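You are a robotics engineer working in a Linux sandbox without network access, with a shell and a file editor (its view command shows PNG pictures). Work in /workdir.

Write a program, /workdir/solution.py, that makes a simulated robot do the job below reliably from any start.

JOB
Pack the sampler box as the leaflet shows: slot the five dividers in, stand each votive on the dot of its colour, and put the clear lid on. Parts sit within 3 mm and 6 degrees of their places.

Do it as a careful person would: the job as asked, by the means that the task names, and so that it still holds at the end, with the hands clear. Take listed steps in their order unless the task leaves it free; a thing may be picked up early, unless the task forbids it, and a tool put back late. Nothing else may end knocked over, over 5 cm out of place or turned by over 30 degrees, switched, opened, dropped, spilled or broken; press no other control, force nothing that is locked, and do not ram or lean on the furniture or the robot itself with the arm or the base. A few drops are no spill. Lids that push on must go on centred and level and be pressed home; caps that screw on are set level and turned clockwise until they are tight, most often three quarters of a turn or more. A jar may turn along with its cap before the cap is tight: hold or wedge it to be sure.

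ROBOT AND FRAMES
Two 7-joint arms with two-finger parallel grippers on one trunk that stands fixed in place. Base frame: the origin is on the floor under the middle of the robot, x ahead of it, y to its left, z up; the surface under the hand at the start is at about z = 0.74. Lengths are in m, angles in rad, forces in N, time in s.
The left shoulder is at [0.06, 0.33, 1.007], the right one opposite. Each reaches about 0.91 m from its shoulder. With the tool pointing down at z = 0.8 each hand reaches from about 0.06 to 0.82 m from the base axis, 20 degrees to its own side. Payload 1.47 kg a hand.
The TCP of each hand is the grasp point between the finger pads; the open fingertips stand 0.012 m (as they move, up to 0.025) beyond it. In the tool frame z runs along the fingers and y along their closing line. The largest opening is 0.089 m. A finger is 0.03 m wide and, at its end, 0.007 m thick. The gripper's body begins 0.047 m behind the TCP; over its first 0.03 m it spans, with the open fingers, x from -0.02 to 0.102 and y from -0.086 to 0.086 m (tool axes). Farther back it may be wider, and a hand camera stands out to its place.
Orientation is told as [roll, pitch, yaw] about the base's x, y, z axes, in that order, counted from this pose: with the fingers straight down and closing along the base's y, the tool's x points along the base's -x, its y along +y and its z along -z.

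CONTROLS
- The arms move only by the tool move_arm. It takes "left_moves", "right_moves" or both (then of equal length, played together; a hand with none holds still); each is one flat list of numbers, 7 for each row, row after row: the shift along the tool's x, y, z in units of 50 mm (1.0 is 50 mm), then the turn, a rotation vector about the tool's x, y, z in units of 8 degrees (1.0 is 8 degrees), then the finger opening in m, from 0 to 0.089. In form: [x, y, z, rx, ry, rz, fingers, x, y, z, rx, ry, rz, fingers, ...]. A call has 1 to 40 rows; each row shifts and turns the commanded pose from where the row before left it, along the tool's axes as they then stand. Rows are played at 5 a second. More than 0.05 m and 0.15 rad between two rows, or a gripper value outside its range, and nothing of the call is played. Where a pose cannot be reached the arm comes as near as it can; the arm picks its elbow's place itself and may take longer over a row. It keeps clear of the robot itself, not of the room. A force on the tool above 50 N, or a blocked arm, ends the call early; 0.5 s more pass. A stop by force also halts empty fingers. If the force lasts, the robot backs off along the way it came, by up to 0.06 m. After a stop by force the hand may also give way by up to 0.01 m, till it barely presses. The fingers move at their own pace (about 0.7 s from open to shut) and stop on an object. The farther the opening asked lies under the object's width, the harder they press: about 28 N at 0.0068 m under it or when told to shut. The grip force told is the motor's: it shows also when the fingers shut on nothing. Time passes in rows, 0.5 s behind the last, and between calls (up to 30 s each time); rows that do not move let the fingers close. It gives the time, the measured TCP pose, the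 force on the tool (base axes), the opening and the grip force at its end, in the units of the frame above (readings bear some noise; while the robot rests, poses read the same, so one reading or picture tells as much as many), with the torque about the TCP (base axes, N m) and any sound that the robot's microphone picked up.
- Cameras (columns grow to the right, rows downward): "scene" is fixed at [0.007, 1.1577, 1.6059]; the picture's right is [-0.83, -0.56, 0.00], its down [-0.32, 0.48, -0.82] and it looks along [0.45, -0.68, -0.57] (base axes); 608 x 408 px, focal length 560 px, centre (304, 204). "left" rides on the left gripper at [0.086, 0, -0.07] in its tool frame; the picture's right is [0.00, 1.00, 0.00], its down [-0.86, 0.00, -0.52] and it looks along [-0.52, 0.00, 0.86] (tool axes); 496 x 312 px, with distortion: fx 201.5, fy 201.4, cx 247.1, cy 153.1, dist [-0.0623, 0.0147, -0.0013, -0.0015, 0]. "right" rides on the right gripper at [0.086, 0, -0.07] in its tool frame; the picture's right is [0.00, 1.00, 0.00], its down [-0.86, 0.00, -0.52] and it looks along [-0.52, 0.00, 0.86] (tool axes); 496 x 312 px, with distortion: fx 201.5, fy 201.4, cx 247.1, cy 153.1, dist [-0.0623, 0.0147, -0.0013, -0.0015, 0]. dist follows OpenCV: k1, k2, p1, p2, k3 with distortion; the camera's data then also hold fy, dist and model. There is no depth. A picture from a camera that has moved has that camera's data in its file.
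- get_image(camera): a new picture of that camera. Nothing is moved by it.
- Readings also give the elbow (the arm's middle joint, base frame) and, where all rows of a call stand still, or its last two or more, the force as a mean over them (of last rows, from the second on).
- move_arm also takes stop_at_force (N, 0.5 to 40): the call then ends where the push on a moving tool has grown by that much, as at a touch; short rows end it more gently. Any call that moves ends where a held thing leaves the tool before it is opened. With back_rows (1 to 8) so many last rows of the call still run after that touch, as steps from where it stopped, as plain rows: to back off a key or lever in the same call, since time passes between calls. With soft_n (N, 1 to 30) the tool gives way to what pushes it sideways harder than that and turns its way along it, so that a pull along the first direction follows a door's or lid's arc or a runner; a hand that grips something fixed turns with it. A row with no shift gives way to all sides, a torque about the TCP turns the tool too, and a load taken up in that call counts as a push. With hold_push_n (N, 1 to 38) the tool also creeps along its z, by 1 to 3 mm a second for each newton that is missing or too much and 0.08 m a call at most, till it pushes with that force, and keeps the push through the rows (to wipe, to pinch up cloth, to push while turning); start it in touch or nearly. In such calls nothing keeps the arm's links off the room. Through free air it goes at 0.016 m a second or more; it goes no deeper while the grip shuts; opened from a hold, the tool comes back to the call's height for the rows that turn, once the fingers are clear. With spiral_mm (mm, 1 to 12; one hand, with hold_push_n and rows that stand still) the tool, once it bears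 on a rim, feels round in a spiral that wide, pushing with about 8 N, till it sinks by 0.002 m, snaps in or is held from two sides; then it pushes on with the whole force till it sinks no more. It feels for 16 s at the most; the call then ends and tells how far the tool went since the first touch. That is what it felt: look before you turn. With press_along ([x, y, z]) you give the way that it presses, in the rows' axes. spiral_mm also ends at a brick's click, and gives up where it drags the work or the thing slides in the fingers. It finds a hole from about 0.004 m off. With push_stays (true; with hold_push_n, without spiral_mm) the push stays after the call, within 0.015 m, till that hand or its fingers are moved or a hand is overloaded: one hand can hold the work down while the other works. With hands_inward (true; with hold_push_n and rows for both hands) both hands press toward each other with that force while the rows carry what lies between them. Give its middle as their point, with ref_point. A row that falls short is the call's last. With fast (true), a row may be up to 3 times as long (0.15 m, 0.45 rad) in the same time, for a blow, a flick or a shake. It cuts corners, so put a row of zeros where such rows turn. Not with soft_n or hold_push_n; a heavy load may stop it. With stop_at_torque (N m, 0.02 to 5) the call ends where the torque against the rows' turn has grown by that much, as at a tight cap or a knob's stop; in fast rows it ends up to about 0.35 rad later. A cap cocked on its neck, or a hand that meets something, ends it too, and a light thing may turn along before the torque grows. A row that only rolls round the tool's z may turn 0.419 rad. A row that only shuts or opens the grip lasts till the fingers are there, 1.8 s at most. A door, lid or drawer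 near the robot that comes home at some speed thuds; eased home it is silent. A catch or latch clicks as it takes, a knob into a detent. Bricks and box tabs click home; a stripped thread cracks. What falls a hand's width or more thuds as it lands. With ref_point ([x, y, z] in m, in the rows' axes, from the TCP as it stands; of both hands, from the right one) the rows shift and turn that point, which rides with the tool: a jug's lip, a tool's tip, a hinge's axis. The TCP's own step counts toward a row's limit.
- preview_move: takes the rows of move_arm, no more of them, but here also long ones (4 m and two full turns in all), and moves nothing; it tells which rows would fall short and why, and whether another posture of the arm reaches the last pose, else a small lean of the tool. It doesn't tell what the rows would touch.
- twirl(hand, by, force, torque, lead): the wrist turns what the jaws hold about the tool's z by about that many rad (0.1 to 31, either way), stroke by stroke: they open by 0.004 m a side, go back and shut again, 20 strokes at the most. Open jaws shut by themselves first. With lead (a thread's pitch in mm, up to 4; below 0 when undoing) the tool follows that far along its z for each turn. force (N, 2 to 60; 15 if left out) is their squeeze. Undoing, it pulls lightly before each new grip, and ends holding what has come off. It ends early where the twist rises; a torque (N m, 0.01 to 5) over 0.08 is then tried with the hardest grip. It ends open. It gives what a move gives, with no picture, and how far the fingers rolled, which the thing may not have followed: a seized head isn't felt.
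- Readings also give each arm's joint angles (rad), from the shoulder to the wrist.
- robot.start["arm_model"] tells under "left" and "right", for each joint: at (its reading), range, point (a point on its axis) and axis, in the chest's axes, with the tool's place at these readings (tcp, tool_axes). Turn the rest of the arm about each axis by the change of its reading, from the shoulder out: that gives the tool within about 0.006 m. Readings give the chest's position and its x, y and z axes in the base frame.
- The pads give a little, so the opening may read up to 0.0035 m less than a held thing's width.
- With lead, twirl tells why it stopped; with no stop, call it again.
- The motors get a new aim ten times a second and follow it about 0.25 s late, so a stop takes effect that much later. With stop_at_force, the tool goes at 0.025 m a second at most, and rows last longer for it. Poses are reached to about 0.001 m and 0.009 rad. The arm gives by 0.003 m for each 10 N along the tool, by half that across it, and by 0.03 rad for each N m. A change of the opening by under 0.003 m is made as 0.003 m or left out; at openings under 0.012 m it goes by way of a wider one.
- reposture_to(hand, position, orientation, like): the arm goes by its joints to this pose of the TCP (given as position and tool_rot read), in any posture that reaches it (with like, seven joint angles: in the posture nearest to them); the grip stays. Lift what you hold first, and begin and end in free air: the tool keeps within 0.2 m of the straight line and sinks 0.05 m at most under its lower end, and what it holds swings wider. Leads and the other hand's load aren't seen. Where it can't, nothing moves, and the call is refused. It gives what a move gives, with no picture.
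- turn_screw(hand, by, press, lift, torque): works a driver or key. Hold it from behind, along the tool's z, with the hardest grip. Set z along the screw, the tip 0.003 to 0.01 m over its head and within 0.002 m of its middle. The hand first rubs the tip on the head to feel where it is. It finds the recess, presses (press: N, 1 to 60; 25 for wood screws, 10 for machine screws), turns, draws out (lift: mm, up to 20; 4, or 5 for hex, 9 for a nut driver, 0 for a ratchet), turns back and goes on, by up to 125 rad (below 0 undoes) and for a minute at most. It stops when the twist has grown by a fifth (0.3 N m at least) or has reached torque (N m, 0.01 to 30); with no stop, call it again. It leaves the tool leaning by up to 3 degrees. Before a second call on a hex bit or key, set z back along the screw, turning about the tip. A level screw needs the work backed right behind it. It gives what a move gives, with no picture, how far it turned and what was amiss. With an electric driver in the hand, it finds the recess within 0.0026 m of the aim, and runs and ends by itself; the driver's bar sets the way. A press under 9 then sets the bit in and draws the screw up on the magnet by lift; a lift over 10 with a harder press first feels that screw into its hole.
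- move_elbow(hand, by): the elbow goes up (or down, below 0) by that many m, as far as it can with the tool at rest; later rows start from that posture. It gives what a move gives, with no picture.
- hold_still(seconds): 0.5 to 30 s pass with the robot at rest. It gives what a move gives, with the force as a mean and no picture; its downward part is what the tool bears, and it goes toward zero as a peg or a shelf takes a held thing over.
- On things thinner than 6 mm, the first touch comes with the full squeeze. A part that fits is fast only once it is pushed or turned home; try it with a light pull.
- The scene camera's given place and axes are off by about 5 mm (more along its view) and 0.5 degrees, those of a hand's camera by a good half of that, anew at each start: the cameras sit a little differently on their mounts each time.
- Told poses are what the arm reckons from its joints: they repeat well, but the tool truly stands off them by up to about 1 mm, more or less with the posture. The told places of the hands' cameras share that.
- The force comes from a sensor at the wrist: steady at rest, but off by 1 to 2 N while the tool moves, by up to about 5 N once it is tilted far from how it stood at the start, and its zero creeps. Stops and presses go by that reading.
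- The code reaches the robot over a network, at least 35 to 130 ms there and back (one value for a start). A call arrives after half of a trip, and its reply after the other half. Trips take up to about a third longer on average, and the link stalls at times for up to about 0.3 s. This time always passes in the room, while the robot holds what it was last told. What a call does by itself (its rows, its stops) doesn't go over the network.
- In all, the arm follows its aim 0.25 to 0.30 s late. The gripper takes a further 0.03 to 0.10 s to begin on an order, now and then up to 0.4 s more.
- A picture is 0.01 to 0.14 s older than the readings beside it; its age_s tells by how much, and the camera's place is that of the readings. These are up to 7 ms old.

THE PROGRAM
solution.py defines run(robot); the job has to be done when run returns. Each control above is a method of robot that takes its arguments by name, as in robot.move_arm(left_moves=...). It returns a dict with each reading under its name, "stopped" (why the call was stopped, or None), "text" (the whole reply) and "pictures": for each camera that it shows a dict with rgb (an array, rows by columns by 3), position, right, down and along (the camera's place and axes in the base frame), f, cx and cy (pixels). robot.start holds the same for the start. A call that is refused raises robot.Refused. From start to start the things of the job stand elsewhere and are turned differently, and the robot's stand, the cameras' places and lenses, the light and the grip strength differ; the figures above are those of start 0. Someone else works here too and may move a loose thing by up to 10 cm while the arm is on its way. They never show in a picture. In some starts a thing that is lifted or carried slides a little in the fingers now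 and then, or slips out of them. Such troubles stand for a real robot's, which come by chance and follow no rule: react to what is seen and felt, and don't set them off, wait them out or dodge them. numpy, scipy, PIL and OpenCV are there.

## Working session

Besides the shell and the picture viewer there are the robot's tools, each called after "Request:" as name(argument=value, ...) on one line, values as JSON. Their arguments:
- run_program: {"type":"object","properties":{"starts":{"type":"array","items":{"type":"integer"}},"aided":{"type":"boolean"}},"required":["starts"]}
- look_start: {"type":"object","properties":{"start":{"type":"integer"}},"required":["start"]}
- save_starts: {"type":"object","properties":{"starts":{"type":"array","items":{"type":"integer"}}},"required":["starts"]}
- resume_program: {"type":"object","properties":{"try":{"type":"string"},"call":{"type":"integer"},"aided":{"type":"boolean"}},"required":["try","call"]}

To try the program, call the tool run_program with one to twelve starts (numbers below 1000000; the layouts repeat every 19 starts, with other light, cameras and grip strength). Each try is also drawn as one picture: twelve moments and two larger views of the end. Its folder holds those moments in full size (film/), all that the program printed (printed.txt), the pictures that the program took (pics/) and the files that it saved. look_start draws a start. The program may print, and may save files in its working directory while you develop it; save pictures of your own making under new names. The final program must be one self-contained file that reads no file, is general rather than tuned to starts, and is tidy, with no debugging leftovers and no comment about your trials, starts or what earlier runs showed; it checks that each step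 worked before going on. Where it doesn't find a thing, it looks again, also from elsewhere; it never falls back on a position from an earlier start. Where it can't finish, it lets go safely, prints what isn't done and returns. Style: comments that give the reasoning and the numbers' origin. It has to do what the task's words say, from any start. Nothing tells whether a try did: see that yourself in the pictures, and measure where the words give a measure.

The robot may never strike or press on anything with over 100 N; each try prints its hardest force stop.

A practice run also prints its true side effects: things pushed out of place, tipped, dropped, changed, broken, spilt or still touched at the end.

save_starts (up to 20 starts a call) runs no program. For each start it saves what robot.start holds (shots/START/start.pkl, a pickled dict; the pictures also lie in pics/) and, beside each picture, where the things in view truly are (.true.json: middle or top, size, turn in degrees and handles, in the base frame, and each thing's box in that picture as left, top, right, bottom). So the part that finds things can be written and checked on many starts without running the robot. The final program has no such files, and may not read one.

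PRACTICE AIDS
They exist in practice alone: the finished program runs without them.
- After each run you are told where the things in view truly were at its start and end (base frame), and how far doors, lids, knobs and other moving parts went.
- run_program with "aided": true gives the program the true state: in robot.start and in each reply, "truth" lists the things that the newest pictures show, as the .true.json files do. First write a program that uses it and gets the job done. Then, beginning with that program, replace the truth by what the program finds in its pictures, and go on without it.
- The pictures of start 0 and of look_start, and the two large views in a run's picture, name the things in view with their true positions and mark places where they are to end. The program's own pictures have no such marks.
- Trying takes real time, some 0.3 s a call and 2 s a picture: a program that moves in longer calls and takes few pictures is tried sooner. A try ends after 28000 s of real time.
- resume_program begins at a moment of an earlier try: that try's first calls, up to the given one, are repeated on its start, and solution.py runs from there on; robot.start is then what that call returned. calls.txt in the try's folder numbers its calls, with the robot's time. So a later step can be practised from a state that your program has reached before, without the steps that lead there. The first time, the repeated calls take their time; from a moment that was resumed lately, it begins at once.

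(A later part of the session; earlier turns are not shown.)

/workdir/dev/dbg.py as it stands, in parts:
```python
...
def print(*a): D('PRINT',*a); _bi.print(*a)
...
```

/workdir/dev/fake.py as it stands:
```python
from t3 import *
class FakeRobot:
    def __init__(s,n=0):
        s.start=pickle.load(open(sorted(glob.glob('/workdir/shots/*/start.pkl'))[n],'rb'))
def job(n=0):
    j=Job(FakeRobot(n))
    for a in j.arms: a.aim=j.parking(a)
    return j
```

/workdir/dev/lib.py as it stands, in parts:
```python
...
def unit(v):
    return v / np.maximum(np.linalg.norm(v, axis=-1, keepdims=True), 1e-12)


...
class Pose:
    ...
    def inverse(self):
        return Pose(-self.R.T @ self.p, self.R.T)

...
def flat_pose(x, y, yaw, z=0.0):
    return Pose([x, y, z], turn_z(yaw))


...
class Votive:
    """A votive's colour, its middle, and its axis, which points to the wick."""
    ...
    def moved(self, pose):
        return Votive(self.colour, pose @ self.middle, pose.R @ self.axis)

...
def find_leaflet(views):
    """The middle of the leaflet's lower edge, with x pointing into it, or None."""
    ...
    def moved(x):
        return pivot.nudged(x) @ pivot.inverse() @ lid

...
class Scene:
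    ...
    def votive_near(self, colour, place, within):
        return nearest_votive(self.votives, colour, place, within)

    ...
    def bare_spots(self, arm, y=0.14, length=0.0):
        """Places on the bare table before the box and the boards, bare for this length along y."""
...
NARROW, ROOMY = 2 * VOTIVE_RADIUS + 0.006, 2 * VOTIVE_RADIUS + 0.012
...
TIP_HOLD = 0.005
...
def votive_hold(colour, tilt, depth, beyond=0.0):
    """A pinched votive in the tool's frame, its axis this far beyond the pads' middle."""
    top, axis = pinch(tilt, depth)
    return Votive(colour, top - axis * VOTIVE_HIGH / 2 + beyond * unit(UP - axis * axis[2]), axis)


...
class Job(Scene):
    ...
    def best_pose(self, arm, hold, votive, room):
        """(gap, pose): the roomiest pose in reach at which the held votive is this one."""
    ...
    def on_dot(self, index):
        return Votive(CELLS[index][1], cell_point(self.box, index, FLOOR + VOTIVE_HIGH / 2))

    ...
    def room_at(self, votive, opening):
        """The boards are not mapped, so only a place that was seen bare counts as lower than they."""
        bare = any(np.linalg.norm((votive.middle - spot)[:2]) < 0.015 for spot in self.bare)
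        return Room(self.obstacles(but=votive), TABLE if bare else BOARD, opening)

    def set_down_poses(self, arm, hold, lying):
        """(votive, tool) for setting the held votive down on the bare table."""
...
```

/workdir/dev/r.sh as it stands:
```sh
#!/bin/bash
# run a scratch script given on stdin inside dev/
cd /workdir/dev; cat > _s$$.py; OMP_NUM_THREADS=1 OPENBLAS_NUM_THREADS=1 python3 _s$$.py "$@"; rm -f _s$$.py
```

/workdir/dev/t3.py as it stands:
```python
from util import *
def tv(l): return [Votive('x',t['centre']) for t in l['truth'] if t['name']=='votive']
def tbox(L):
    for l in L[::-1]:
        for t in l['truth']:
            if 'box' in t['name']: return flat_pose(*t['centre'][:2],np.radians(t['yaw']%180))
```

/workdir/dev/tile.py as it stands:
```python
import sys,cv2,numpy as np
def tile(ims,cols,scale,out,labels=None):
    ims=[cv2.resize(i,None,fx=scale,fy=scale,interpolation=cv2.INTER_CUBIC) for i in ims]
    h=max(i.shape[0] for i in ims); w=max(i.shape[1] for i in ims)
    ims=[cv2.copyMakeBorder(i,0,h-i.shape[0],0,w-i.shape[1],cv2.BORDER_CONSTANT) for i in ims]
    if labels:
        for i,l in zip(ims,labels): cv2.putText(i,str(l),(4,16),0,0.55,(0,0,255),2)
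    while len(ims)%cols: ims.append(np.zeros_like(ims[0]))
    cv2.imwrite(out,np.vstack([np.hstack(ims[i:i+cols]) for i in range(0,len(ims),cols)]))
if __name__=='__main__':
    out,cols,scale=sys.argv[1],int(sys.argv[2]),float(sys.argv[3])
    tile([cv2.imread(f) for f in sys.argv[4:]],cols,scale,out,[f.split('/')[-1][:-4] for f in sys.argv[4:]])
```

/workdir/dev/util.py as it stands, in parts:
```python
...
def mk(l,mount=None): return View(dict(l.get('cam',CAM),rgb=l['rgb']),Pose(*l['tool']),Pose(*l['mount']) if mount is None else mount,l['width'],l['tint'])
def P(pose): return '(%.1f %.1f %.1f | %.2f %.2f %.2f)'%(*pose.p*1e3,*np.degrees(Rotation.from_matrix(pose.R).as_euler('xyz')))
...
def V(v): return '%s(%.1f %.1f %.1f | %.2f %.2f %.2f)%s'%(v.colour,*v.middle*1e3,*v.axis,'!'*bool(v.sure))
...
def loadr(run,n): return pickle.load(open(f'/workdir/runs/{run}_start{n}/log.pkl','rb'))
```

Request:
run_program(starts=[356,308,370,366,142,144,360,371,335,411,322,377], aided=true)

```text
start 356: the program ran to its end; ended at 1153 s after 549 calls; force stops 0; side effects: none; picture: runs/044_start356/film.png
truly, at the start (base frame, m): sampler box middle [0.612, -0.098, 0.757], turned -81.0 degrees; long divider middle [0.719, -0.373, 0.762], turned -90.0 degrees; long divider middle [0.688, -0.373, 0.762], turned -90.0 degrees; short divider middle [0.657, -0.373, 0.762], turned -90.0 degrees; short divider middle [0.626, -0.373, 0.762], turned -90.0 degrees; short divider middle [0.595, -0.373, 0.762], turned -90.0 degrees; votive middle [0.676, 0.22, 0.773], turned -90.0 degrees; votive middle [0.904, 0.276, 0.765], turned 71.0 degrees; votive middle [0.609, 0.153, 0.773], turned -90.0 degrees; votive middle [0.743, 0.22, 0.773], turned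 -90.0 degrees; votive middle [0.76, 0.059, 0.773], turned 158.0 degrees; votive middle [0.676, 0.153, 0.773], turned -90.0 degrees; votive middle [0.654, 0.34, 0.765], turned 9.0 degrees; votive middle [0.609, 0.086, 0.773], turned -90.0 degrees; votive middle [0.743, 0.153, 0.773], turned -90.0 degrees; votive middle [0.609, 0.22, 0.773], turned -90.0 degrees
truly, at the end (base frame, m): sampler box middle [0.612, -0.097, 0.757], turned -81.0 degrees; long divider middle [0.586, -0.101, 0.761], turned 98.0 degrees; long divider middle [0.638, -0.093, 0.761], turned 98.0 degrees; short divider middle [0.605, -0.046, 0.761], turned 8.0 degrees; short divider middle [0.612, -0.097, 0.761], turned 8.0 degrees; short divider middle [0.62, -0.148, 0.761], turned 9.0 degrees; votive middle [0.572, -0.182, 0.772], turned -95.0 degrees; votive middle [0.565, -0.131, 0.772], turned 64.0 degrees; votive middle [0.667, -0.114, 0.772], turned -119.0 degrees; votive middle [0.675, -0.166, 0.772], turned -144.0 degrees; votive middle [0.623, -0.173, 0.772], turned 150.0 degrees; votive middle [0.615, -0.123, 0.772], turned -111.0 degrees; votive middle [0.607, -0.071, 0.772], turned -120.0 degrees; votive middle [0.602, -0.019, 0.772], turned -91.0 degrees; votive middle [0.549, -0.028, 0.772], turned -5.0 degrees; votive middle [0.556, -0.079, 0.772], turned -24.0 degrees
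slot in divider 2: the right arm: stopped in row 7 (right hand): the held thing left the tool; the commanded pose is now the measured one
The box is packed and closed.

start 308: the program ran to its end; ended at 779 s after 378 calls; force stops 0; side effects: none; picture: runs/044_start308/film.png
truly, at the start (base frame, m): sampler box middle [0.551, 0.058, 0.757], turned 3.0 degrees; long divider middle [0.669, -0.223, 0.762], turned -90.0 degrees; long divider middle [0.638, -0.223, 0.762], turned -90.0 degrees; short divider middle [0.607, -0.223, 0.762], turned -90.0 degrees; short divider middle [0.576, -0.223, 0.762], turned -90.0 degrees; short divider middle [0.545, -0.223, 0.762], turned -90.0 degrees; votive middle [0.626, 0.37, 0.773], turned -90.0 degrees; votive middle [0.693, 0.236, 0.773], turned -90.0 degrees; votive middle [0.559, 0.303, 0.773], turned -90.0 degrees; votive middle [0.693, 0.37, 0.773], turned -90.0 degrees; votive middle [0.782, 0.27, 0.773], turned 168.0 degrees; votive middle [0.626, 0.303, 0.773], turned -90.0 degrees; votive middle [0.78, 0.35, 0.773], turned 105.0 degrees; votive middle [0.559, 0.236, 0.773], turned -90.0 degrees; votive middle [0.693, 0.303, 0.773], turned -90.0 degrees; votive middle [0.559, 0.37, 0.773], turned -90.0 degrees
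truly, at the end (base frame, m): sampler box middle [0.551, 0.058, 0.757], turned 3.0 degrees; long divider middle [0.55, 0.083, 0.761], turned 3.0 degrees; long divider middle [0.553, 0.032, 0.761], turned 3.0 degrees; short divider middle [0.603, 0.06, 0.761], turned 93.0 degrees; short divider middle [0.551, 0.058, 0.761], turned 93.0 degrees; short divider middle [0.5, 0.055, 0.761], turned 93.0 degrees; votive middle [0.631, 0.009, 0.772], turned -120.0 degrees; votive middle [0.58, 0.008, 0.772], turned -99.0 degrees; votive middle [0.529, 0.005, 0.772], turned -102.0 degrees; votive middle [0.627, 0.113, 0.772], turned -94.0 degrees; votive middle [0.629, 0.061, 0.772], turned 91.0 degrees; votive middle [0.526, 0.057, 0.772], turned -129.0 degrees; votive middle [0.577, 0.059, 0.772], turned -87.0 degrees; votive middle [0.474, 0.054, 0.772], turned -129.0 degrees; votive middle [0.475, 0.002, 0.772], turned -114.0 degrees; votive middle [0.575, 0.11, 0.772], turned 45.0 degrees
The box is packed and closed.

start 370: the program ran to its end; ended at 860 s after 419 calls; force stops 0; side effects: none; picture: runs/044_start370/film.png
truly, at the start (base frame, m): sampler box middle [0.58, -0.055, 0.757], turned 163.0 degrees; long divider middle [0.62, -0.364, 0.762], turned -102.0 degrees; long divider middle [0.589, -0.358, 0.762], turned -102.0 degrees; short divider middle [0.559, -0.351, 0.762], turned -102.0 degrees; short divider middle [0.529, -0.345, 0.762], turned -102.0 degrees; short divider middle [0.498, -0.338, 0.762], turned -102.0 degrees; votive middle [0.577, 0.27, 0.773], turned -90.0 degrees; votive middle [0.697, 0.348, 0.765], turned 74.0 degrees; votive middle [0.51, 0.203, 0.773], turned -90.0 degrees; votive middle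 [0.644, 0.27, 0.773], turned -90.0 degrees; votive middle [0.711, 0.136, 0.773], turned -90.0 degrees; votive middle [0.577, 0.203, 0.773], turned -90.0 degrees; votive middle [0.858, 0.298, 0.765], turned 168.0 degrees; votive middle [0.51, 0.136, 0.773], turned -90.0 degrees; votive middle [0.644, 0.203, 0.773], turned -90.0 degrees; votive middle [0.51, 0.27, 0.773], turned -90.0 degrees
truly, at the end (base frame, m): sampler box middle [0.581, -0.055, 0.757], turned 163.0 degrees; long divider middle [0.574, -0.08, 0.761], turned -16.0 degrees; long divider middle [0.589, -0.03, 0.761], turned -16.0 degrees; short divider middle [0.531, -0.041, 0.761], turned 74.0 degrees; short divider middle [0.581, -0.055, 0.761], turned 74.0 degrees; short divider middle [0.631, -0.07, 0.761], turned 74.0 degrees; votive middle [0.522, 0.016, 0.772], turned -117.0 degrees; votive middle [0.592, -0.113, 0.772], turned 11.0 degrees; votive middle [0.62, -0.013, 0.772], turned -93.0 degrees; votive middle [0.492, -0.084, 0.772], turned -144.0 degrees; votive middle [0.655, -0.079, 0.772], turned -150.0 degrees; votive middle [0.606, -0.063, 0.772], turned -135.0 degrees; votive middle [0.556, -0.049, 0.772], turned 104.0 degrees; votive middle [0.506, -0.034, 0.772], turned -162.0 degrees; votive middle [0.671, -0.028, 0.772], turned -108.0 degrees; votive middle [0.542, -0.098, 0.772], turned -141.0 degrees
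The box is packed and closed.

start 366: the program ran to its end; ended at 1305 s after 485 calls; force stops 0; side effects: none; picture: runs/044_start366/film.png
truly, at the start (base frame, m): sampler box middle [0.546, 0.109, 0.757], turned 94.0 degrees; long divider middle [0.669, -0.173, 0.762], turned -90.0 degrees; long divider middle [0.638, -0.173, 0.762], turned -90.0 degrees; short divider middle [0.607, -0.173, 0.762], turned -90.0 degrees; short divider middle [0.576, -0.173, 0.762], turned -90.0 degrees; short divider middle [0.545, -0.173, 0.762], turned -90.0 degrees; votive middle [0.626, 0.42, 0.773], turned -90.0 degrees; votive middle [0.693, 0.286, 0.773], turned -90.0 degrees; votive middle [0.559, 0.353, 0.773], turned -90.0 degrees; votive middle [0.693, 0.42, 0.773], turned -90.0 degrees; votive middle [0.818, 0.275, 0.768], turned 21.0 degrees; votive middle [0.626, 0.353, 0.773], turned -90.0 degrees; votive middle [0.78, 0.526, 0.765], turned 152.0 degrees; votive middle [0.559, 0.286, 0.773], turned -90.0 degrees; votive middle [0.693, 0.353, 0.773], turned -90.0 degrees; votive middle [0.559, 0.42, 0.773], turned -90.0 degrees
truly, at the end (base frame, m): sampler box middle [0.545, 0.108, 0.757], turned 95.0 degrees; long divider middle [0.519, 0.106, 0.761], turned 95.0 degrees; long divider middle [0.571, 0.11, 0.761], turned 95.0 degrees; short divider middle [0.54, 0.159, 0.761], turned 5.0 degrees; short divider middle [0.544, 0.108, 0.761], turned 5.0 degrees; short divider middle [0.549, 0.056, 0.761], turned 5.0 degrees; votive middle [0.592, 0.188, 0.772], turned -147.0 degrees; votive middle [0.693, 0.286, 0.773], turned -90.0 degrees; votive middle [0.599, 0.085, 0.772], turned -138.0 degrees; votive middle [0.693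, 0.42, 0.773], turned -90.0 degrees; votive middle [0.369, 0.119, 0.759], turned 170.0 degrees; votive middle [0.547, 0.081, 0.772], turned -135.0 degrees; votive middle [0.544, 0.133, 0.772], turned 113.0 degrees; votive middle [0.551, 0.03, 0.772], turned -114.0 degrees; votive middle [0.604, 0.033, 0.772], turned -120.0 degrees; votive middle [0.371, 0.301, 0.765], turned -131.0 degrees
Not finished: could not stand votive 8 (purple) on its dot. Dividers in: 5 of 5; votives on their dots: 7 of 12; lid not on.

start 142: the program ran to its end; ended at 959 s after 462 calls; force stops 0; side effects: none; picture: runs/044_start142/film.png
truly, at the start (base frame, m): sampler box middle [0.58, -0.055, 0.757], turned 163.0 degrees; long divider middle [0.62, -0.364, 0.762], turned -102.0 degrees; long divider middle [0.589, -0.357, 0.762], turned -102.0 degrees; short divider middle [0.559, -0.351, 0.762], turned -102.0 degrees; short divider middle [0.529, -0.344, 0.762], turned -102.0 degrees; short divider middle [0.498, -0.338, 0.762], turned -102.0 degrees; votive middle [0.576, 0.27, 0.773], turned -90.0 degrees; votive middle [0.697, 0.348, 0.765], turned 74.0 degrees; votive middle [0.509, 0.203, 0.773], turned -90.0 degrees; votive middle [0.643, 0.27, 0.773], turned -90.0 degrees; votive middle [0.71, 0.136, 0.773], turned -90.0 degrees; votive middle [0.576, 0.203, 0.773], turned -90.0 degrees; votive middle [0.857, 0.299, 0.765], turned 168.0 degrees; votive middle [0.509, 0.136, 0.773], turned -90.0 degrees; votive middle [0.643, 0.203, 0.773], turned -90.0 degrees; votive middle [0.509, 0.27, 0.773], turned -90.0 degrees
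truly, at the end (base frame, m): sampler box middle [0.581, -0.055, 0.757], turned 163.0 degrees; long divider middle [0.574, -0.08, 0.761], turned -16.0 degrees; long divider middle [0.588, -0.03, 0.761], turned -16.0 degrees; short divider middle [0.531, -0.04, 0.761], turned 73.0 degrees; short divider middle [0.581, -0.055, 0.761], turned 74.0 degrees; short divider middle [0.631, -0.07, 0.761], turned 73.0 degrees; votive middle [0.522, 0.017, 0.772], turned -117.0 degrees; votive middle [0.592, -0.111, 0.772], turned 102.0 degrees; votive middle [0.621, -0.012, 0.772], turned -96.0 degrees; votive middle [0.672, -0.027, 0.772], turned -114.0 degrees; votive middle [0.508, -0.033, 0.772], turned 89.0 degrees; votive middle [0.607, -0.062, 0.772], turned 133.0 degrees; votive middle [0.557, -0.047, 0.772], turned 160.0 degrees; votive middle [0.657, -0.077, 0.772], turned -144.0 degrees; votive middle [0.492, -0.082, 0.772], turned 110.0 degrees; votive middle [0.542, -0.097, 0.772], turned -53.0 degrees
stand votive 5 (purple) on its dot: the fingers did not find the part
The box is packed and closed.

start 144: the program ran to its end; ended at 762 s after 372 calls; force stops 0; side effects: none; picture: runs/044_start144/film.png
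truly, at the start (base frame, m): sampler box middle [0.558, -0.056, 0.757], turned -90.0 degrees; long divider middle [0.619, -0.323, 0.762], turned -90.0 degrees; long divider middle [0.588, -0.323, 0.762], turned -90.0 degrees; short divider middle [0.557, -0.323, 0.762], turned -90.0 degrees; short divider middle [0.526, -0.323, 0.762], turned -90.0 degrees; short divider middle [0.495, -0.323, 0.762], turned -90.0 degrees; votive middle [0.576, 0.27, 0.773], turned -90.0 degrees; votive middle [0.658, 0.344, 0.765], turned -76.0 degrees; votive middle [0.509, 0.203, 0.773], turned -90.0 degrees; votive middle [0.643, 0.27, 0.773], turned -90.0 degrees; votive middle [0.71, 0.136, 0.773], turned -90.0 degrees; votive middle [0.576, 0.203, 0.773], turned -90.0 degrees; votive middle [0.805, 0.355, 0.765], turned -18.0 degrees; votive middle [0.509, 0.136, 0.773], turned -90.0 degrees; votive middle [0.643, 0.203, 0.773], turned -90.0 degrees; votive middle [0.509, 0.27, 0.773], turned -90.0 degrees
truly, at the end (base frame, m): sampler box middle [0.559, -0.056, 0.757], turned -90.0 degrees; long divider middle [0.533, -0.056, 0.761], turned -89.0 degrees; long divider middle [0.585, -0.056, 0.761], turned -90.0 degrees; short divider middle [0.558, -0.004, 0.761], turned 1.0 degrees; short divider middle [0.559, -0.056, 0.761], turned 0.0 degrees; short divider middle [0.56, -0.108, 0.761], turned 0.0 degrees; votive middle [0.508, -0.134, 0.772], turned -92.0 degrees; votive middle [0.507, -0.082, 0.772], turned -122.0 degrees; votive middle [0.611, -0.082, 0.772], turned -126.0 degrees; votive middle [0.507, 0.022, 0.772], turned -127.0 degrees; votive middle [0.559, 0.022, 0.772], turned -24.0 degrees; votive middle [0.559, -0.082, 0.772], turned -120.0 degrees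; votive middle [0.559, -0.03, 0.772], turned -60.0 degrees; votive middle [0.561, -0.133, 0.772], turned -105.0 degrees; votive middle [0.612, -0.134, 0.772], turned -117.0 degrees; votive middle [0.508, -0.031, 0.772], turned -125.0 degrees
stand votive 12 (blue) on its dot: the fingers did not find the part
The box is packed and closed.

start 360: the program ran to its end; ended at 933 s after 457 calls; force stops 0; side effects: none; picture: runs/044_start360/film.png
truly, at the start (base frame, m): sampler box middle [0.656, -0.057, 0.757], turned 174.0 degrees; long divider middle [0.669, -0.323, 0.762], turned -90.0 degrees; long divider middle [0.638, -0.323, 0.762], turned -90.0 degrees; short divider middle [0.607, -0.323, 0.762], turned -90.0 degrees; short divider middle [0.576, -0.323, 0.762], turned -90.0 degrees; short divider middle [0.545, -0.323, 0.762], turned -90.0 degrees; votive middle [0.626, 0.27, 0.773], turned -90.0 degrees; votive middle [0.693, 0.136, 0.773], turned -90.0 degrees; votive middle [0.559, 0.203, 0.773], turned -90.0 degrees; votive middle [0.693, 0.27, 0.773], turned -90.0 degrees; votive middle [0.856, 0.316, 0.765], turned 62.0 degrees; votive middle [0.626, 0.203, 0.773], turned -90.0 degrees; votive middle [0.788, 0.142, 0.773], turned -4.0 degrees; votive middle [0.559, 0.136, 0.773], turned -90.0 degrees; votive middle [0.693, 0.203, 0.773], turned -90.0 degrees; votive middle [0.559, 0.27, 0.773], turned -90.0 degrees
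truly, at the end (base frame, m): sampler box middle [0.657, -0.057, 0.757], turned 174.0 degrees; long divider middle [0.654, -0.083, 0.761], turned -6.0 degrees; long divider middle [0.66, -0.031, 0.761], turned -6.0 degrees; short divider middle [0.709, -0.063, 0.761], turned 84.0 degrees; short divider middle [0.605, -0.052, 0.761], turned 84.0 degrees; short divider middle [0.657, -0.057, 0.761], turned 84.0 degrees; votive middle [0.586, 0.004, 0.772], turned -114.0 degrees; votive middle [0.637, -0.002, 0.772], turned -106.0 degrees; votive middle [0.689, -0.008, 0.772], turned -84.0 degrees; votive middle [0.574, -0.1, 0.772], turned -44.0 degrees; votive middle [0.58, -0.049, 0.772], turned 99.0 degrees; votive middle [0.632, -0.054, 0.772], turned -129.0 degrees; votive middle [0.684, -0.06, 0.772], turned -43.0 degrees; votive middle [0.735, -0.065, 0.772], turned -87.0 degrees; votive middle [0.74, -0.014, 0.772], turned -108.0 degrees; votive middle [0.627, -0.106, 0.772], turned -134.0 degrees
The box is packed and closed.

start 371: the program ran to its end; ended at 862 s after 419 calls; force stops 0; side effects: none; picture: runs/044_start371/film.png
truly, at the start (base frame, m): sampler box middle [0.522, -0.132, 0.757], turned 3.0 degrees; long divider middle [0.619, -0.373, 0.762], turned -90.0 degrees; long divider middle [0.588, -0.373, 0.762], turned -90.0 degrees; short divider middle [0.557, -0.373, 0.762], turned -90.0 degrees; short divider middle [0.526, -0.373, 0.762], turned -90.0 degrees; short divider middle [0.495, -0.373, 0.762], turned -90.0 degrees; votive middle [0.576, 0.22, 0.773], turned -90.0 degrees; votive middle [0.643, 0.086, 0.773], turned -90.0 degrees; votive middle [0.509, 0.153, 0.773], turned -90.0 degrees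; votive middle [0.643, 0.22, 0.773], turned -90.0 degrees; votive middle [0.701, 0.068, 0.773], turned 90.0 degrees; votive middle [0.576, 0.153, 0.773], turned -90.0 degrees; votive middle [0.87, 0.295, 0.765], turned 122.0 degrees; votive middle [0.509, 0.086, 0.773], turned -90.0 degrees; votive middle [0.643, 0.153, 0.773], turned -90.0 degrees; votive middle [0.509, 0.22, 0.773], turned -90.0 degrees
truly, at the end (base frame, m): sampler box middle [0.522, -0.132, 0.757], turned 3.0 degrees; long divider middle [0.52, -0.105, 0.761], turned 3.0 degrees; long divider middle [0.523, -0.157, 0.761], turned 3.0 degrees; short divider middle [0.574, -0.129, 0.761], turned -87.0 degrees; short divider middle [0.522, -0.131, 0.761], turned -87.0 degrees; short divider middle [0.47, -0.134, 0.761], turned -87.0 degrees; votive middle [0.441, -0.084, 0.772], turned -126.0 degrees; votive middle [0.55, -0.182, 0.772], turned -89.0 degrees; votive middle [0.499, -0.185, 0.772], turned -92.0 degrees; votive middle [0.597, -0.076, 0.772], turned -90.0 degrees; votive middle [0.6, -0.128, 0.772], turned 72.0 degrees; votive middle [0.497, -0.134, 0.772], turned 168.0 degrees; votive middle [0.548, -0.13, 0.772], turned -125.0 degrees; votive middle [0.444, -0.136, 0.772], turned -108.0 degrees; votive middle [0.446, -0.187, 0.772], turned -128.0 degrees; votive middle [0.546, -0.079, 0.772], turned -90.0 degrees
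slot in divider 3: the right arm: stopped in row 5 (right hand): the held thing left the tool; the commanded pose is now the measured one
The box is packed and closed.

start 335: the program ran to its end; ended at 1126 s after 540 calls; force stops 0; side effects: none; picture: runs/044_start335/film.png
truly, at the start (base frame, m): sampler box middle [0.596, -0.088, 0.757], turned -10.0 degrees; long divider middle [0.669, -0.373, 0.762], turned -90.0 degrees; long divider middle [0.638, -0.373, 0.762], turned -90.0 degrees; short divider middle [0.607, -0.373, 0.762], turned -90.0 degrees; short divider middle [0.576, -0.373, 0.762], turned -90.0 degrees; short divider middle [0.545, -0.373, 0.762], turned -90.0 degrees; votive middle [0.626, 0.22, 0.773], turned -90.0 degrees; votive middle [0.732, 0.073, 0.773], turned 5.0 degrees; votive middle [0.559, 0.153, 0.773], turned -90.0 degrees; votive middle [0.693, 0.22, 0.773], turned -90.0 degrees; votive middle [0.877, 0.268, 0.765], turned 13.0 degrees; votive middle [0.626, 0.153, 0.773], turned -90.0 degrees; votive middle [0.769, 0.335, 0.765], turned 81.0 degrees; votive middle [0.559, 0.086, 0.773], turned -90.0 degrees; votive middle [0.693, 0.153, 0.773], turned -90.0 degrees; votive middle [0.559, 0.22, 0.773], turned -90.0 degrees
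truly, at the end (base frame, m): sampler box middle [0.596, -0.089, 0.757], turned -10.0 degrees; long divider middle [0.591, -0.114, 0.761], turned -10.0 degrees; long divider middle [0.6, -0.063, 0.761], turned -10.0 degrees; short divider middle [0.545, -0.08, 0.761], turned 80.0 degrees; short divider middle [0.596, -0.089, 0.761], turned 80.0 degrees; short divider middle [0.647, -0.097, 0.761], turned 80.0 degrees; votive middle [0.529, -0.024, 0.772], turned -116.0 degrees; votive middle [0.612, -0.145, 0.772], turned 53.0 degrees; votive middle [0.562, -0.135, 0.772], turned -105.0 degrees; votive middle [0.511, -0.127, 0.772], turned -44.0 degrees; votive middle [0.52, -0.076, 0.772], turned 7.0 degrees; votive middle [0.622, -0.093, 0.772], turned -41.0 degrees; votive middle [0.571, -0.084, 0.772], turned 117.0 degrees; votive middle [0.673, -0.102, 0.772], turned -87.0 degrees; votive middle [0.683, -0.05, 0.772], turned -85.0 degrees; votive middle [0.631, -0.042, 0.772], turned -135.0 degrees
stand votive 6 (white) on its dot: the left arm: stopped in row 5 (left hand): the held thing left the tool; the commanded pose is now the measured one
The box is packed and closed.

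start 411: the program ran to its end; ended at 929 s after 503 calls; force stops 0; side effects: none; picture: runs/044_start411/film.png
truly, at the start (base frame, m): sampler box middle [0.596, -0.088, 0.757], turned -10.0 degrees; long divider middle [0.669, -0.373, 0.762], turned -90.0 degrees; long divider middle [0.638, -0.373, 0.762], turned -90.0 degrees; short divider middle [0.607, -0.373, 0.762], turned -90.0 degrees; short divider middle [0.576, -0.373, 0.762], turned -90.0 degrees; short divider middle [0.545, -0.373, 0.762], turned -90.0 degrees; votive middle [0.626, 0.22, 0.773], turned -90.0 degrees; votive middle [0.732, 0.073, 0.773], turned 5.0 degrees; votive middle [0.559, 0.153, 0.773], turned -90.0 degrees; votive middle [0.693, 0.22, 0.773], turned -90.0 degrees; votive middle [0.877, 0.268, 0.765], turned 13.0 degrees; votive middle [0.626, 0.153, 0.773], turned -90.0 degrees; votive middle [0.769, 0.335, 0.765], turned 81.0 degrees; votive middle [0.559, 0.086, 0.773], turned -90.0 degrees; votive middle [0.693, 0.153, 0.773], turned -90.0 degrees; votive middle [0.559, 0.22, 0.773], turned -90.0 degrees
truly, at the end (base frame, m): sampler box middle [0.595, -0.085, 0.757], turned -10.0 degrees; long divider middle [0.59, -0.11, 0.761], turned -10.0 degrees; long divider middle [0.599, -0.059, 0.761], turned -10.0 degrees; short divider middle [0.543, -0.076, 0.761], turned 80.0 degrees; short divider middle [0.595, -0.084, 0.761], turned 80.0 degrees; short divider middle [0.646, -0.093, 0.761], turned 80.0 degrees; votive middle [0.527, -0.02, 0.772], turned -114.0 degrees; votive middle [0.612, -0.141, 0.772], turned -31.0 degrees; votive middle [0.629, -0.038, 0.772], turned -99.0 degrees; votive middle [0.68, -0.047, 0.772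], turned -90.0 degrees; votive middle [0.517, -0.071, 0.772], turned 130.0 degrees; votive middle [0.62, -0.089, 0.772], turned -36.0 degrees; votive middle [0.57, -0.08, 0.772], turned 117.0 degrees; votive middle [0.671, -0.098, 0.772], turned -90.0 degrees; votive middle [0.508, -0.123, 0.772], turned -103.0 degrees; votive middle [0.561, -0.132, 0.772], turned -43.0 degrees
slot in divider 4: the divider did not go home
The box is packed and closed.

start 322: the program ran to its end; ended at 1035 s after 492 calls; force stops 0; side effects: none; picture: runs/044_start322/film.png
truly, at the start (base frame, m): sampler box middle [0.656, -0.057, 0.757], turned 174.0 degrees; long divider middle [0.669, -0.323, 0.762], turned -90.0 degrees; long divider middle [0.638, -0.323, 0.762], turned -90.0 degrees; short divider middle [0.607, -0.323, 0.762], turned -90.0 degrees; short divider middle [0.576, -0.323, 0.762], turned -90.0 degrees; short divider middle [0.545, -0.323, 0.762], turned -90.0 degrees; votive middle [0.626, 0.27, 0.773], turned -90.0 degrees; votive middle [0.693, 0.136, 0.773], turned -90.0 degrees; votive middle [0.559, 0.203, 0.773], turned -90.0 degrees; votive middle [0.693, 0.27, 0.773], turned -90.0 degrees; votive middle [0.856, 0.316, 0.765], turned 62.0 degrees; votive middle [0.626, 0.203, 0.773], turned -90.0 degrees; votive middle [0.788, 0.142, 0.773], turned -4.0 degrees; votive middle [0.559, 0.136, 0.773], turned -90.0 degrees; votive middle [0.693, 0.203, 0.773], turned -90.0 degrees; votive middle [0.559, 0.27, 0.773], turned -90.0 degrees
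truly, at the end (base frame, m): sampler box middle [0.655, -0.057, 0.757], turned 174.0 degrees; long divider middle [0.653, -0.083, 0.761], turned -6.0 degrees; long divider middle [0.658, -0.032, 0.761], turned -6.0 degrees; short divider middle [0.604, -0.052, 0.761], turned 84.0 degrees; short divider middle [0.655, -0.058, 0.761], turned 84.0 degrees; short divider middle [0.707, -0.063, 0.761], turned 84.0 degrees; votive middle [0.584, 0.002, 0.772], turned -113.0 degrees; votive middle [0.636, -0.002, 0.772], turned -99.0 degrees; votive middle [0.688, -0.009, 0.772], turned -102.0 degrees; votive middle [0.574, -0.1, 0.772], turned 135.0 degrees; votive middle [0.58, -0.048, 0.772], turned 129.0 degrees; votive middle [0.63, -0.055, 0.772], turned 141.0 degrees; votive middle [0.683, -0.06, 0.772], turned -43.0 degrees; votive middle [0.733, -0.066, 0.772], turned -28.0 degrees; votive middle [0.74, -0.015, 0.772], turned -107.0 degrees; votive middle [0.625, -0.107, 0.772], turned -135.0 degrees
stand votive 10 (yellow) on its dot: the fingers did not find the part
The box is packed and closed.

start 377: the program ran to its end; ended at 1117 s after 542 calls; force stops 0; side effects: none; picture: runs/044_start377/film.png
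truly, at the start (base frame, m): sampler box middle [0.639, -0.119, 0.757], turned 174.0 degrees; long divider middle [0.669, -0.373, 0.762], turned -90.0 degrees; long divider middle [0.638, -0.373, 0.762], turned -90.0 degrees; short divider middle [0.607, -0.373, 0.762], turned -90.0 degrees; short divider middle [0.576, -0.373, 0.762], turned -90.0 degrees; short divider middle [0.545, -0.373, 0.762], turned -90.0 degrees; votive middle [0.618, 0.221, 0.773], turned -89.0 degrees; votive middle [0.736, 0.067, 0.773], turned -41.0 degrees; votive middle [0.553, 0.153, 0.773], turned -89.0 degrees; votive middle [0.685, 0.223, 0.773], turned -89.0 degrees; votive middle [0.687, 0.335, 0.765], turned -65.0 degrees; votive middle [0.62, 0.154, 0.773], turned -89.0 degrees; votive middle [0.766, 0.309, 0.765], turned 139.0 degrees; votive middle [0.554, 0.086, 0.773], turned -89.0 degrees; votive middle [0.687, 0.156, 0.773], turned -89.0 degrees; votive middle [0.551, 0.22, 0.773], turned -89.0 degrees
truly, at the end (base frame, m): sampler box middle [0.639, -0.12, 0.757], turned 174.0 degrees; long divider middle [0.636, -0.146, 0.761], turned -6.0 degrees; long divider middle [0.642, -0.094, 0.761], turned -6.0 degrees; short divider middle [0.587, -0.115, 0.761], turned -96.0 degrees; short divider middle [0.639, -0.121, 0.761], turned -96.0 degrees; short divider middle [0.691, -0.126, 0.761], turned -96.0 degrees; votive middle [0.568, -0.061, 0.772], turned -92.0 degrees; votive middle [0.66, -0.175, 0.772], turned -32.0 degrees; votive middle [0.672, -0.071, 0.772], turned -76.0 degrees; votive middle [0.556, -0.165, 0.772], turned -50.0 degrees; votive middle [0.562, -0.112, 0.772], turned -26.0 degrees; votive middle [0.665, -0.123, 0.772], turned -88.0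 degrees; votive middle [0.614, -0.118, 0.772], turned 141.0 degrees; votive middle [0.717, -0.129, 0.772], turned -82.0 degrees; votive middle [0.722, -0.076, 0.772], turned -113.0 degrees; votive middle [0.608, -0.17, 0.772], turned -98.0 degrees
stand votive 7 (white) on its dot: the fingers did not find the part
The box is packed and closed.
```

```bash
cd /workdir/dev; f=../runs/044_start366/dbg.txt; n=$(grep -n "^check 6" $f | head -1 | cut -d: -f1); tail -n +$n $f | grep -v "^  mv\|^votive\|^box\|elbow" | cut -c1-170 | head -90
```

```text
check 6 white(24.9 -0.5 772.0 | 0.00 0.00 1.00) sup 0.75 n 30 off 1.2
  [pic 80 left view_of/<genexpr>/inspect t=536 cpu=55]
  [pic 81 left view_of/<genexpr>/inspect t=540 cpu=55]
  [pic 82 left view_of/<genexpr>/inspect t=547 cpu=55]
inspected purple(818.7 274.5 768.6 | 0.79 0.07 0.60) sup 0.87 n 115
  [pic 83 left view_of/bare_spots/plan_aside t=558 cpu=62]
plan left purple(818.7 274.5 768.6 | 0.79 0.07 0.60)! hold purple(-1.1 0.0 21.3 | 0.94 0.00 -0.34) gap 12.0
  [pic 84 left take_votive/stand_votive/work t=566 cpu=65]
near purple(818.7 274.8 768.4 | 0.79 0.06 0.61) rise -5.3
place gap -inf
aside purple(370.0 120.0 758.0 | 0.00 1.00 0.00)
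  [pic 85 left see_held_votive/set_votive_aside/stand_votive t=582 cpu=67]
held purple(-2.7 -0.0 21.9 | 0.94 0.01 -0.34) sup 0.73 n 19
lowered (-0.7 -0.3 -0.3 | 0.05 0.01 -0.01) [-0.8, -0.4, 1.2]
  [pic 86 left view_of/<genexpr>/inspect t=594 cpu=67]
  [pic 87 left view_of/<genexpr>/inspect t=598 cpu=67]
  [pic 88 left view_of/<genexpr>/inspect t=604 cpu=68]
inspected purple(368.8 119.2 757.9 | -0.01 1.00 0.01) sup 0.85 n 112
  [pic 89 left view_of/bare_spots/plan_aside t=614 cpu=74]
plan left green(556.3 419.1 770.0 | -0.00 -0.00 1.00)! hold green(0.0 0.0 30.6 | 0.00 0.00 -1.00) gap 12.0
  [pic 90 left take_votive/stand_votive/work t=648 cpu=717]
near green(558.8 419.5 771.6 | -0.00 -0.00 1.00) rise 1.4
aside green(370.0 300.0 765.0 | 0.00 0.00 1.00)
  [pic 91 left see_held_votive/set_votive_aside/stand_votive t=660 cpu=717]
held green(-1.0 0.1 30.8 | -0.00 0.00 -1.00) sup 1.00 n 28
lowered (-0.1 -0.7 -0.1 | -0.00 0.16 0.24) [-1.2, -0.5, 1.2]
  [pic 92 left view_of/bare_spots/plan_aside t=675 cpu=722]
  [pic 93 left view_of/<genexpr>/inspect t=708 cpu=1041]
plan left green(370.4 300.0 763.0 | 0.00 -0.00 1.00)! hold green(0.0 0.0 30.6 | 0.00 0.00 -1.00) gap 12.0
  [pic 94 left take_votive/stand_votive/work t=712 cpu=1043]
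near green(370.6 299.7 763.5 | 0.00 0.00 1.00) rise 1.5
aside green(370.0 0.0 765.0 | 0.00 0.00 1.00)
  [pic 95 left see_held_votive/set_votive_aside/stand_votive t=724 cpu=1043]
held green(-1.4 0.1 30.4 | -0.00 0.00 -1.00) sup 0.93 n 26
lowered (-0.4 0.1 -0.4 | -0.09 0.01 0.02) [-0.7, -0.4, 1.3]
  [pic 96 left view_of/bare_spots/plan_aside t=738 cpu=1048]
  [pic 97 left view_of/<genexpr>/inspect t=770 cpu=1426]
plan left green(370.2 -0.3 764.5 | 0.00 0.00 1.00)! hold green(0.0 0.0 30.6 | 0.00 0.00 -1.00) gap 12.0
  [pic 98 left take_votive/stand_votive/work t=776 cpu=1430]
near green(369.9 -0.2 764.0 | 0.00 0.00 1.00) rise 1.0
aside green(370.0 300.0 765.0 | 0.00 0.00 1.00)
  [pic 99 left see_held_votive/set_votive_aside/stand_votive t=789 cpu=1430]
held green(-1.8 0.3 30.7 | 0.00 0.00 -1.00) sup 1.00 n 28
lowered (0.6 0.0 0.0 | 0.17 -0.01 -0.18) [-0.8, -0.5, 1.0]
  [pic 100 left view_of/bare_spots/plan_aside t=801 cpu=1433]
  [pic 101 left view_of/<genexpr>/inspect t=834 cpu=1693]
plan left green(370.6 298.6 763.2 | -0.00 -0.00 1.00)! hold green(0.0 0.0 30.6 | 0.00 0.00 -1.00) gap 12.0
  [pic 102 left take_votive/stand_votive/work t=839 cpu=1696]
near green(370.5 298.3 763.7 | -0.00 0.00 1.00) rise 1.3
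aside green(370.0 0.0 765.0 | 0.00 0.00 1.00)
  [pic 103 left see_held_votive/set_votive_aside/stand_votive t=851 cpu=1696]
held green(-0.4 0.1 30.3 | -0.00 0.00 -1.00) sup 0.96 n 27
lowered (-0.3 0.2 0.0 | -0.13 -0.11 0.00) [-0.6, -1.0, 1.1]
  [pic 104 left view_of/bare_spots/plan_aside t=864 cpu=1700]
  [pic 105 left view_of/<genexpr>/inspect t=897 cpu=2077]
plan left green(370.0 -0.8 763.8 | 0.00 0.00 1.00)! hold green(0.0 0.0 30.6 | 0.00 0.00 -1.00) gap 12.0
  [pic 106 left take_votive/stand_votive/work t=902 cpu=2080]
near green(369.9 -0.8 764.1 | 0.00 0.00 1.00) rise 0.9
aside green(370.0 300.0 765.0 | 0.00 0.00 1.00)
  [pic 107 left see_held_votive/set_votive_aside/stand_votive t=914 cpu=2081]
held green(-1.8 0.3 30.7 | 0.00 0.00 -1.00) sup 1.00 n 28
lowered (0.7 -0.6 0.2 | 0.10 0.15 -0.07) [-1.5, -0.4, 2.3]
  [pic 108 left view_of/bare_spots/plan_aside t=928 cpu=2085]
  [pic 109 left view_of/<genexpr>/inspect t=962 cpu=2346]
plan left green(370.5 299.3 762.6 | -0.00 -0.00 1.00)! hold green(0.0 0.0 30.6 | 0.00 0.00 -1.00) gap 12.0
  [pic 110 left take_votive/stand_votive/work t=966 cpu=2349]
near green(371.3 298.8 763.7 | -0.00 0.00 1.00) rise 1.3
aside green(370.0 0.0 765.0 | 0.00 0.00 1.00)
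  [pic 111 left see_held_votive/set_votive_aside/stand_votive t=978 cpu=2349]
held green(-0.6 0.3 30.7 | -0.00 0.00 -1.00) sup 0.93 n 26
lowered (0.1 0.8 -0.0 | 0.05 0.03 -0.17) [-1.1, -0.9, 1.5]
  [pic 112 left view_of/bare_spots/plan_aside t=991 cpu=2352]
  [pic 113 left view_of/<genexpr>/inspect t=1024 cpu=2726]
plan left green(369.9 -1.2 763.8 | 0.00 0.00 1.00)! hold green(0.0 0.0 30.6 | 0.00 0.00 -1.00) gap 12.0
  [pic 114 left take_votive/stand_votive/work t=1029 cpu=2729]
near green(369.5 -0.6 763.5 | 0.00 0.00 1.00) rise 1.5
aside green(370.0 300.0 765.0 | 0.00 0.00 1.00)
  [pic 115 left see_held_votive/set_votive_aside/stand_votive t=1041 cpu=2729]
held green(-1.0 0.2 30.1 | -0.00 0.00 -1.00) sup 1.00 n 28
lowered (0.9 -0.0 -0.3 | 0.13 0.15 0.22) [-1.1, -1.2, 1.5]
  [pic 116 left view_of/bare_spots/plan_aside t=1055 cpu=2734]
  [pic 117 left view_of/<genexpr>/inspect t=1088 cpu=3026]
plan left green(371.2 299.4 762.8 | -0.00 0.00 1.00)! hold green(0.0 0.0 30.6 | 0.00 0.00 -1.00) gap 12.0
  [pic 118 left take_votive/stand_votive/work t=1092 cpu=3029]
near green(371.6 299.1 763.8 | 0.00 0.00 1.00) rise 1.2
aside green(370.0 0.0 765.0 | 0.00 0.00 1.00)
  [pic 119 left see_held_votive/set_votive_aside/stand_votive t=1105 cpu=3029]
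held green(-1.6 0.2 30.1 | -0.00 0.00 -1.00) sup 1.00 n 26
lowered (-0.4 0.0 -0.4 | 0.03 -0.19 0.12) [-0.8, -0.8, 1.4]
  [pic 120 left view_of/bare_spots/plan_aside t=1118 cpu=3033]
```

```bash
cd /workdir/dev; cat > rp366.py <<'E'
from util import *
from fake import *
import time
L=loadr('044',366)
j=job(0)
j.box=flat_pose(0.545,0.108,np.radians(95))
j.leaflet=find_leaflet([mk(l) for l in L[:5]])
j.slotted=set(range(5)); j.filled={i:j.on_dot(i).moved(j.box.inverse()) for i in range(7)}
j.working=j.left
def use(i): j.view_of=lambda *a: mk(L[i])
E
./r.sh <<'E'
from rp366 import *
print(P(j.leaflet))
use(83); j.votives=[]; s1=j.bare_spots(j.left); print(np.round(s1,3)[:,:2].tolist())
use(89); v=Votive('purple',[.3688,.1192,.7579],unit(np.array([-.01,1,.01]))); v.sure=True; j.votives=[v]; s2=j.bare_spots(j.left); print(np.round(s2,3)[:,:2].tolist())
print([V(x) for x in j.votives])
v=j.votive_near('purple',v.middle,0.02)
for spots in (s1,s2):
  j.spots=spots
  for arm in j.arms:
    for tilt in (50,60,70,80):
        hold=votive_hold('purple',np.radians(tilt),0.012,TIP_HOLD)
        g=j.best_pose(arm,hold,v,j.room_at(v,ROOMY))[0]
        print(arm.side,tilt,'%.1f'%(g*1e3),[np.round(a.middle[:2],2).tolist() for a,b in j.set_down_poses(arm,hold,False)])
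E
```

```text
(841.0 208.0 740.0 | 0.00 0.00 0.00)
[[0.37, 0.12], [0.37, 0.06], [0.37, 0.18], [0.37, 0.3], [0.37, 0.0], [0.43, 0.33], [0.37, 0.24], [0.43, 0.27]]
[[0.37, 0.3], [0.37, 0.0], [0.43, 0.33], [0.37, 0.24], [0.43, 0.27]]
['purple(368.8 119.2 757.9 | -0.01 1.00 0.01)!', 'green(547.5 397.5 769.0 | 0.00 0.00 1.00)']
left 50 5.3 []
left 60 8.9 []
left 70 10.3 []
left 80 12.0 []
right 50 -inf [[0.37, 0.18], [0.37, 0.3], [0.43, 0.33], [0.37, 0.24], [0.43, 0.27]]
right 60 6.3 []
right 70 10.3 []
right 80 12.0 []
left 50 5.3 []
left 60 8.9 []
left 70 10.3 []
left 80 12.0 []
right 50 -inf [[0.37, 0.3], [0.43, 0.33], [0.37, 0.24], [0.43, 0.27]]
right 60 6.3 []
right 70 10.3 []
right 80 12.0 []
```

```bash
cd /workdir/dev; grep -h "^aside\|^inspected" ../runs/034_start62/dbg.txt | cut -c1-100; grep -h "^aside" ../runs/0{34,35,44}_start*/dbg.txt | grep -v "0.00 0.00 1.00" | cut -c1-80
```

```text
aside white(370.0 120.0 765.0 | 0.00 0.00 1.00)
inspected purple(818.6 275.2 767.5 | 0.81 0.07 0.59) sup 0.91 n 120
aside purple(370.0 120.0 758.0 | 0.00 1.00 0.00)
inspected purple(370.0 122.1 757.6 | -0.00 1.00 0.03) sup 0.80 n 106
aside purple(370.0 270.0 765.0 | 0.00 0.00 1.00)
aside red(370.0 180.0 758.0 | 1.00 0.00 0.00)
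aside yellow(400.0 150.0 758.0 | 1.00 0.00 0.00)
aside purple(370.0 120.0 758.0 | 0.00 1.00 0.00)
aside purple(370.0 150.0 758.0 | 1.00 0.00 0.00)
aside red(400.0 150.0 758.0 | 1.00 0.00 0.00)
aside purple(370.0 120.0 758.0 | 0.00 1.00 0.00)
aside red(400.0 150.0 758.0 | 1.00 0.00 0.00)
```

```bash
cd /workdir/dev; ls; wc -l parts/*.py; cat rp366.py; cat build.sh final.sh r.sh
```

```text
_r1.py
_r2.py
base.py
build.sh
core.py
dbg.py
ed.py
el.sh
exp1.py
exp2.py
exp3.py
exp4.py
fake.py
final.sh
lg.sh
lib.py
m1.py
m2.py
m3.py
parts
parts_before_flat
r.sh
reg.py
rp366.py
sm.sh
t1.py
t2.py
t3.py
test_ddrop.py
test_dflat.py
test_drop.py
test_roam.py
test_topple.py
tile.py
unused.py
util.py
wk.py
x004.npy
   224 parts/10_head.py
   249 parts/20_view.py
   222 parts/30_box.py
   168 parts/40_votive.py
   129 parts/45_lid.py
   258 parts/50_arm.py
   364 parts/60_scene.py
   624 parts/70_job.py
  2238 total
from util import *
from fake import *
import time
L=loadr('044',366)
j=job(0)
j.box=flat_pose(0.545,0.108,np.radians(95))
j.leaflet=find_leaflet([mk(l) for l in L[:5]])
j.slotted=set(range(5)); j.filled={i:j.on_dot(i).moved(j.box.inverse()) for i in range(7)}
j.working=j.left
def use(i): j.view_of=lambda *a: mk(L[i])
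#!/bin/bash
# usage: build.sh [extra files...]  (parts + extras -> solution.py)
cd /workdir; cat dev/parts/*.py "$@" > solution.py; cat dev/parts/*.py > dev/lib.py; python3 -m py_compile solution.py
#!/bin/bash
# the parts without their debug lines -> solution.py
cd /workdir; cat dev/parts/*.py | grep -v '^ *D(' > solution.py; python3 -m py_compile solution.py; python3 dev/unused.py solution.py
#!/bin/bash
# run a scratch script given on stdin inside dev/
cd /workdir/dev; cat > _s$$.py; OMP_NUM_THREADS=1 OPENBLAS_NUM_THREADS=1 python3 _s$$.py "$@"; rm -f _s$$.py
```

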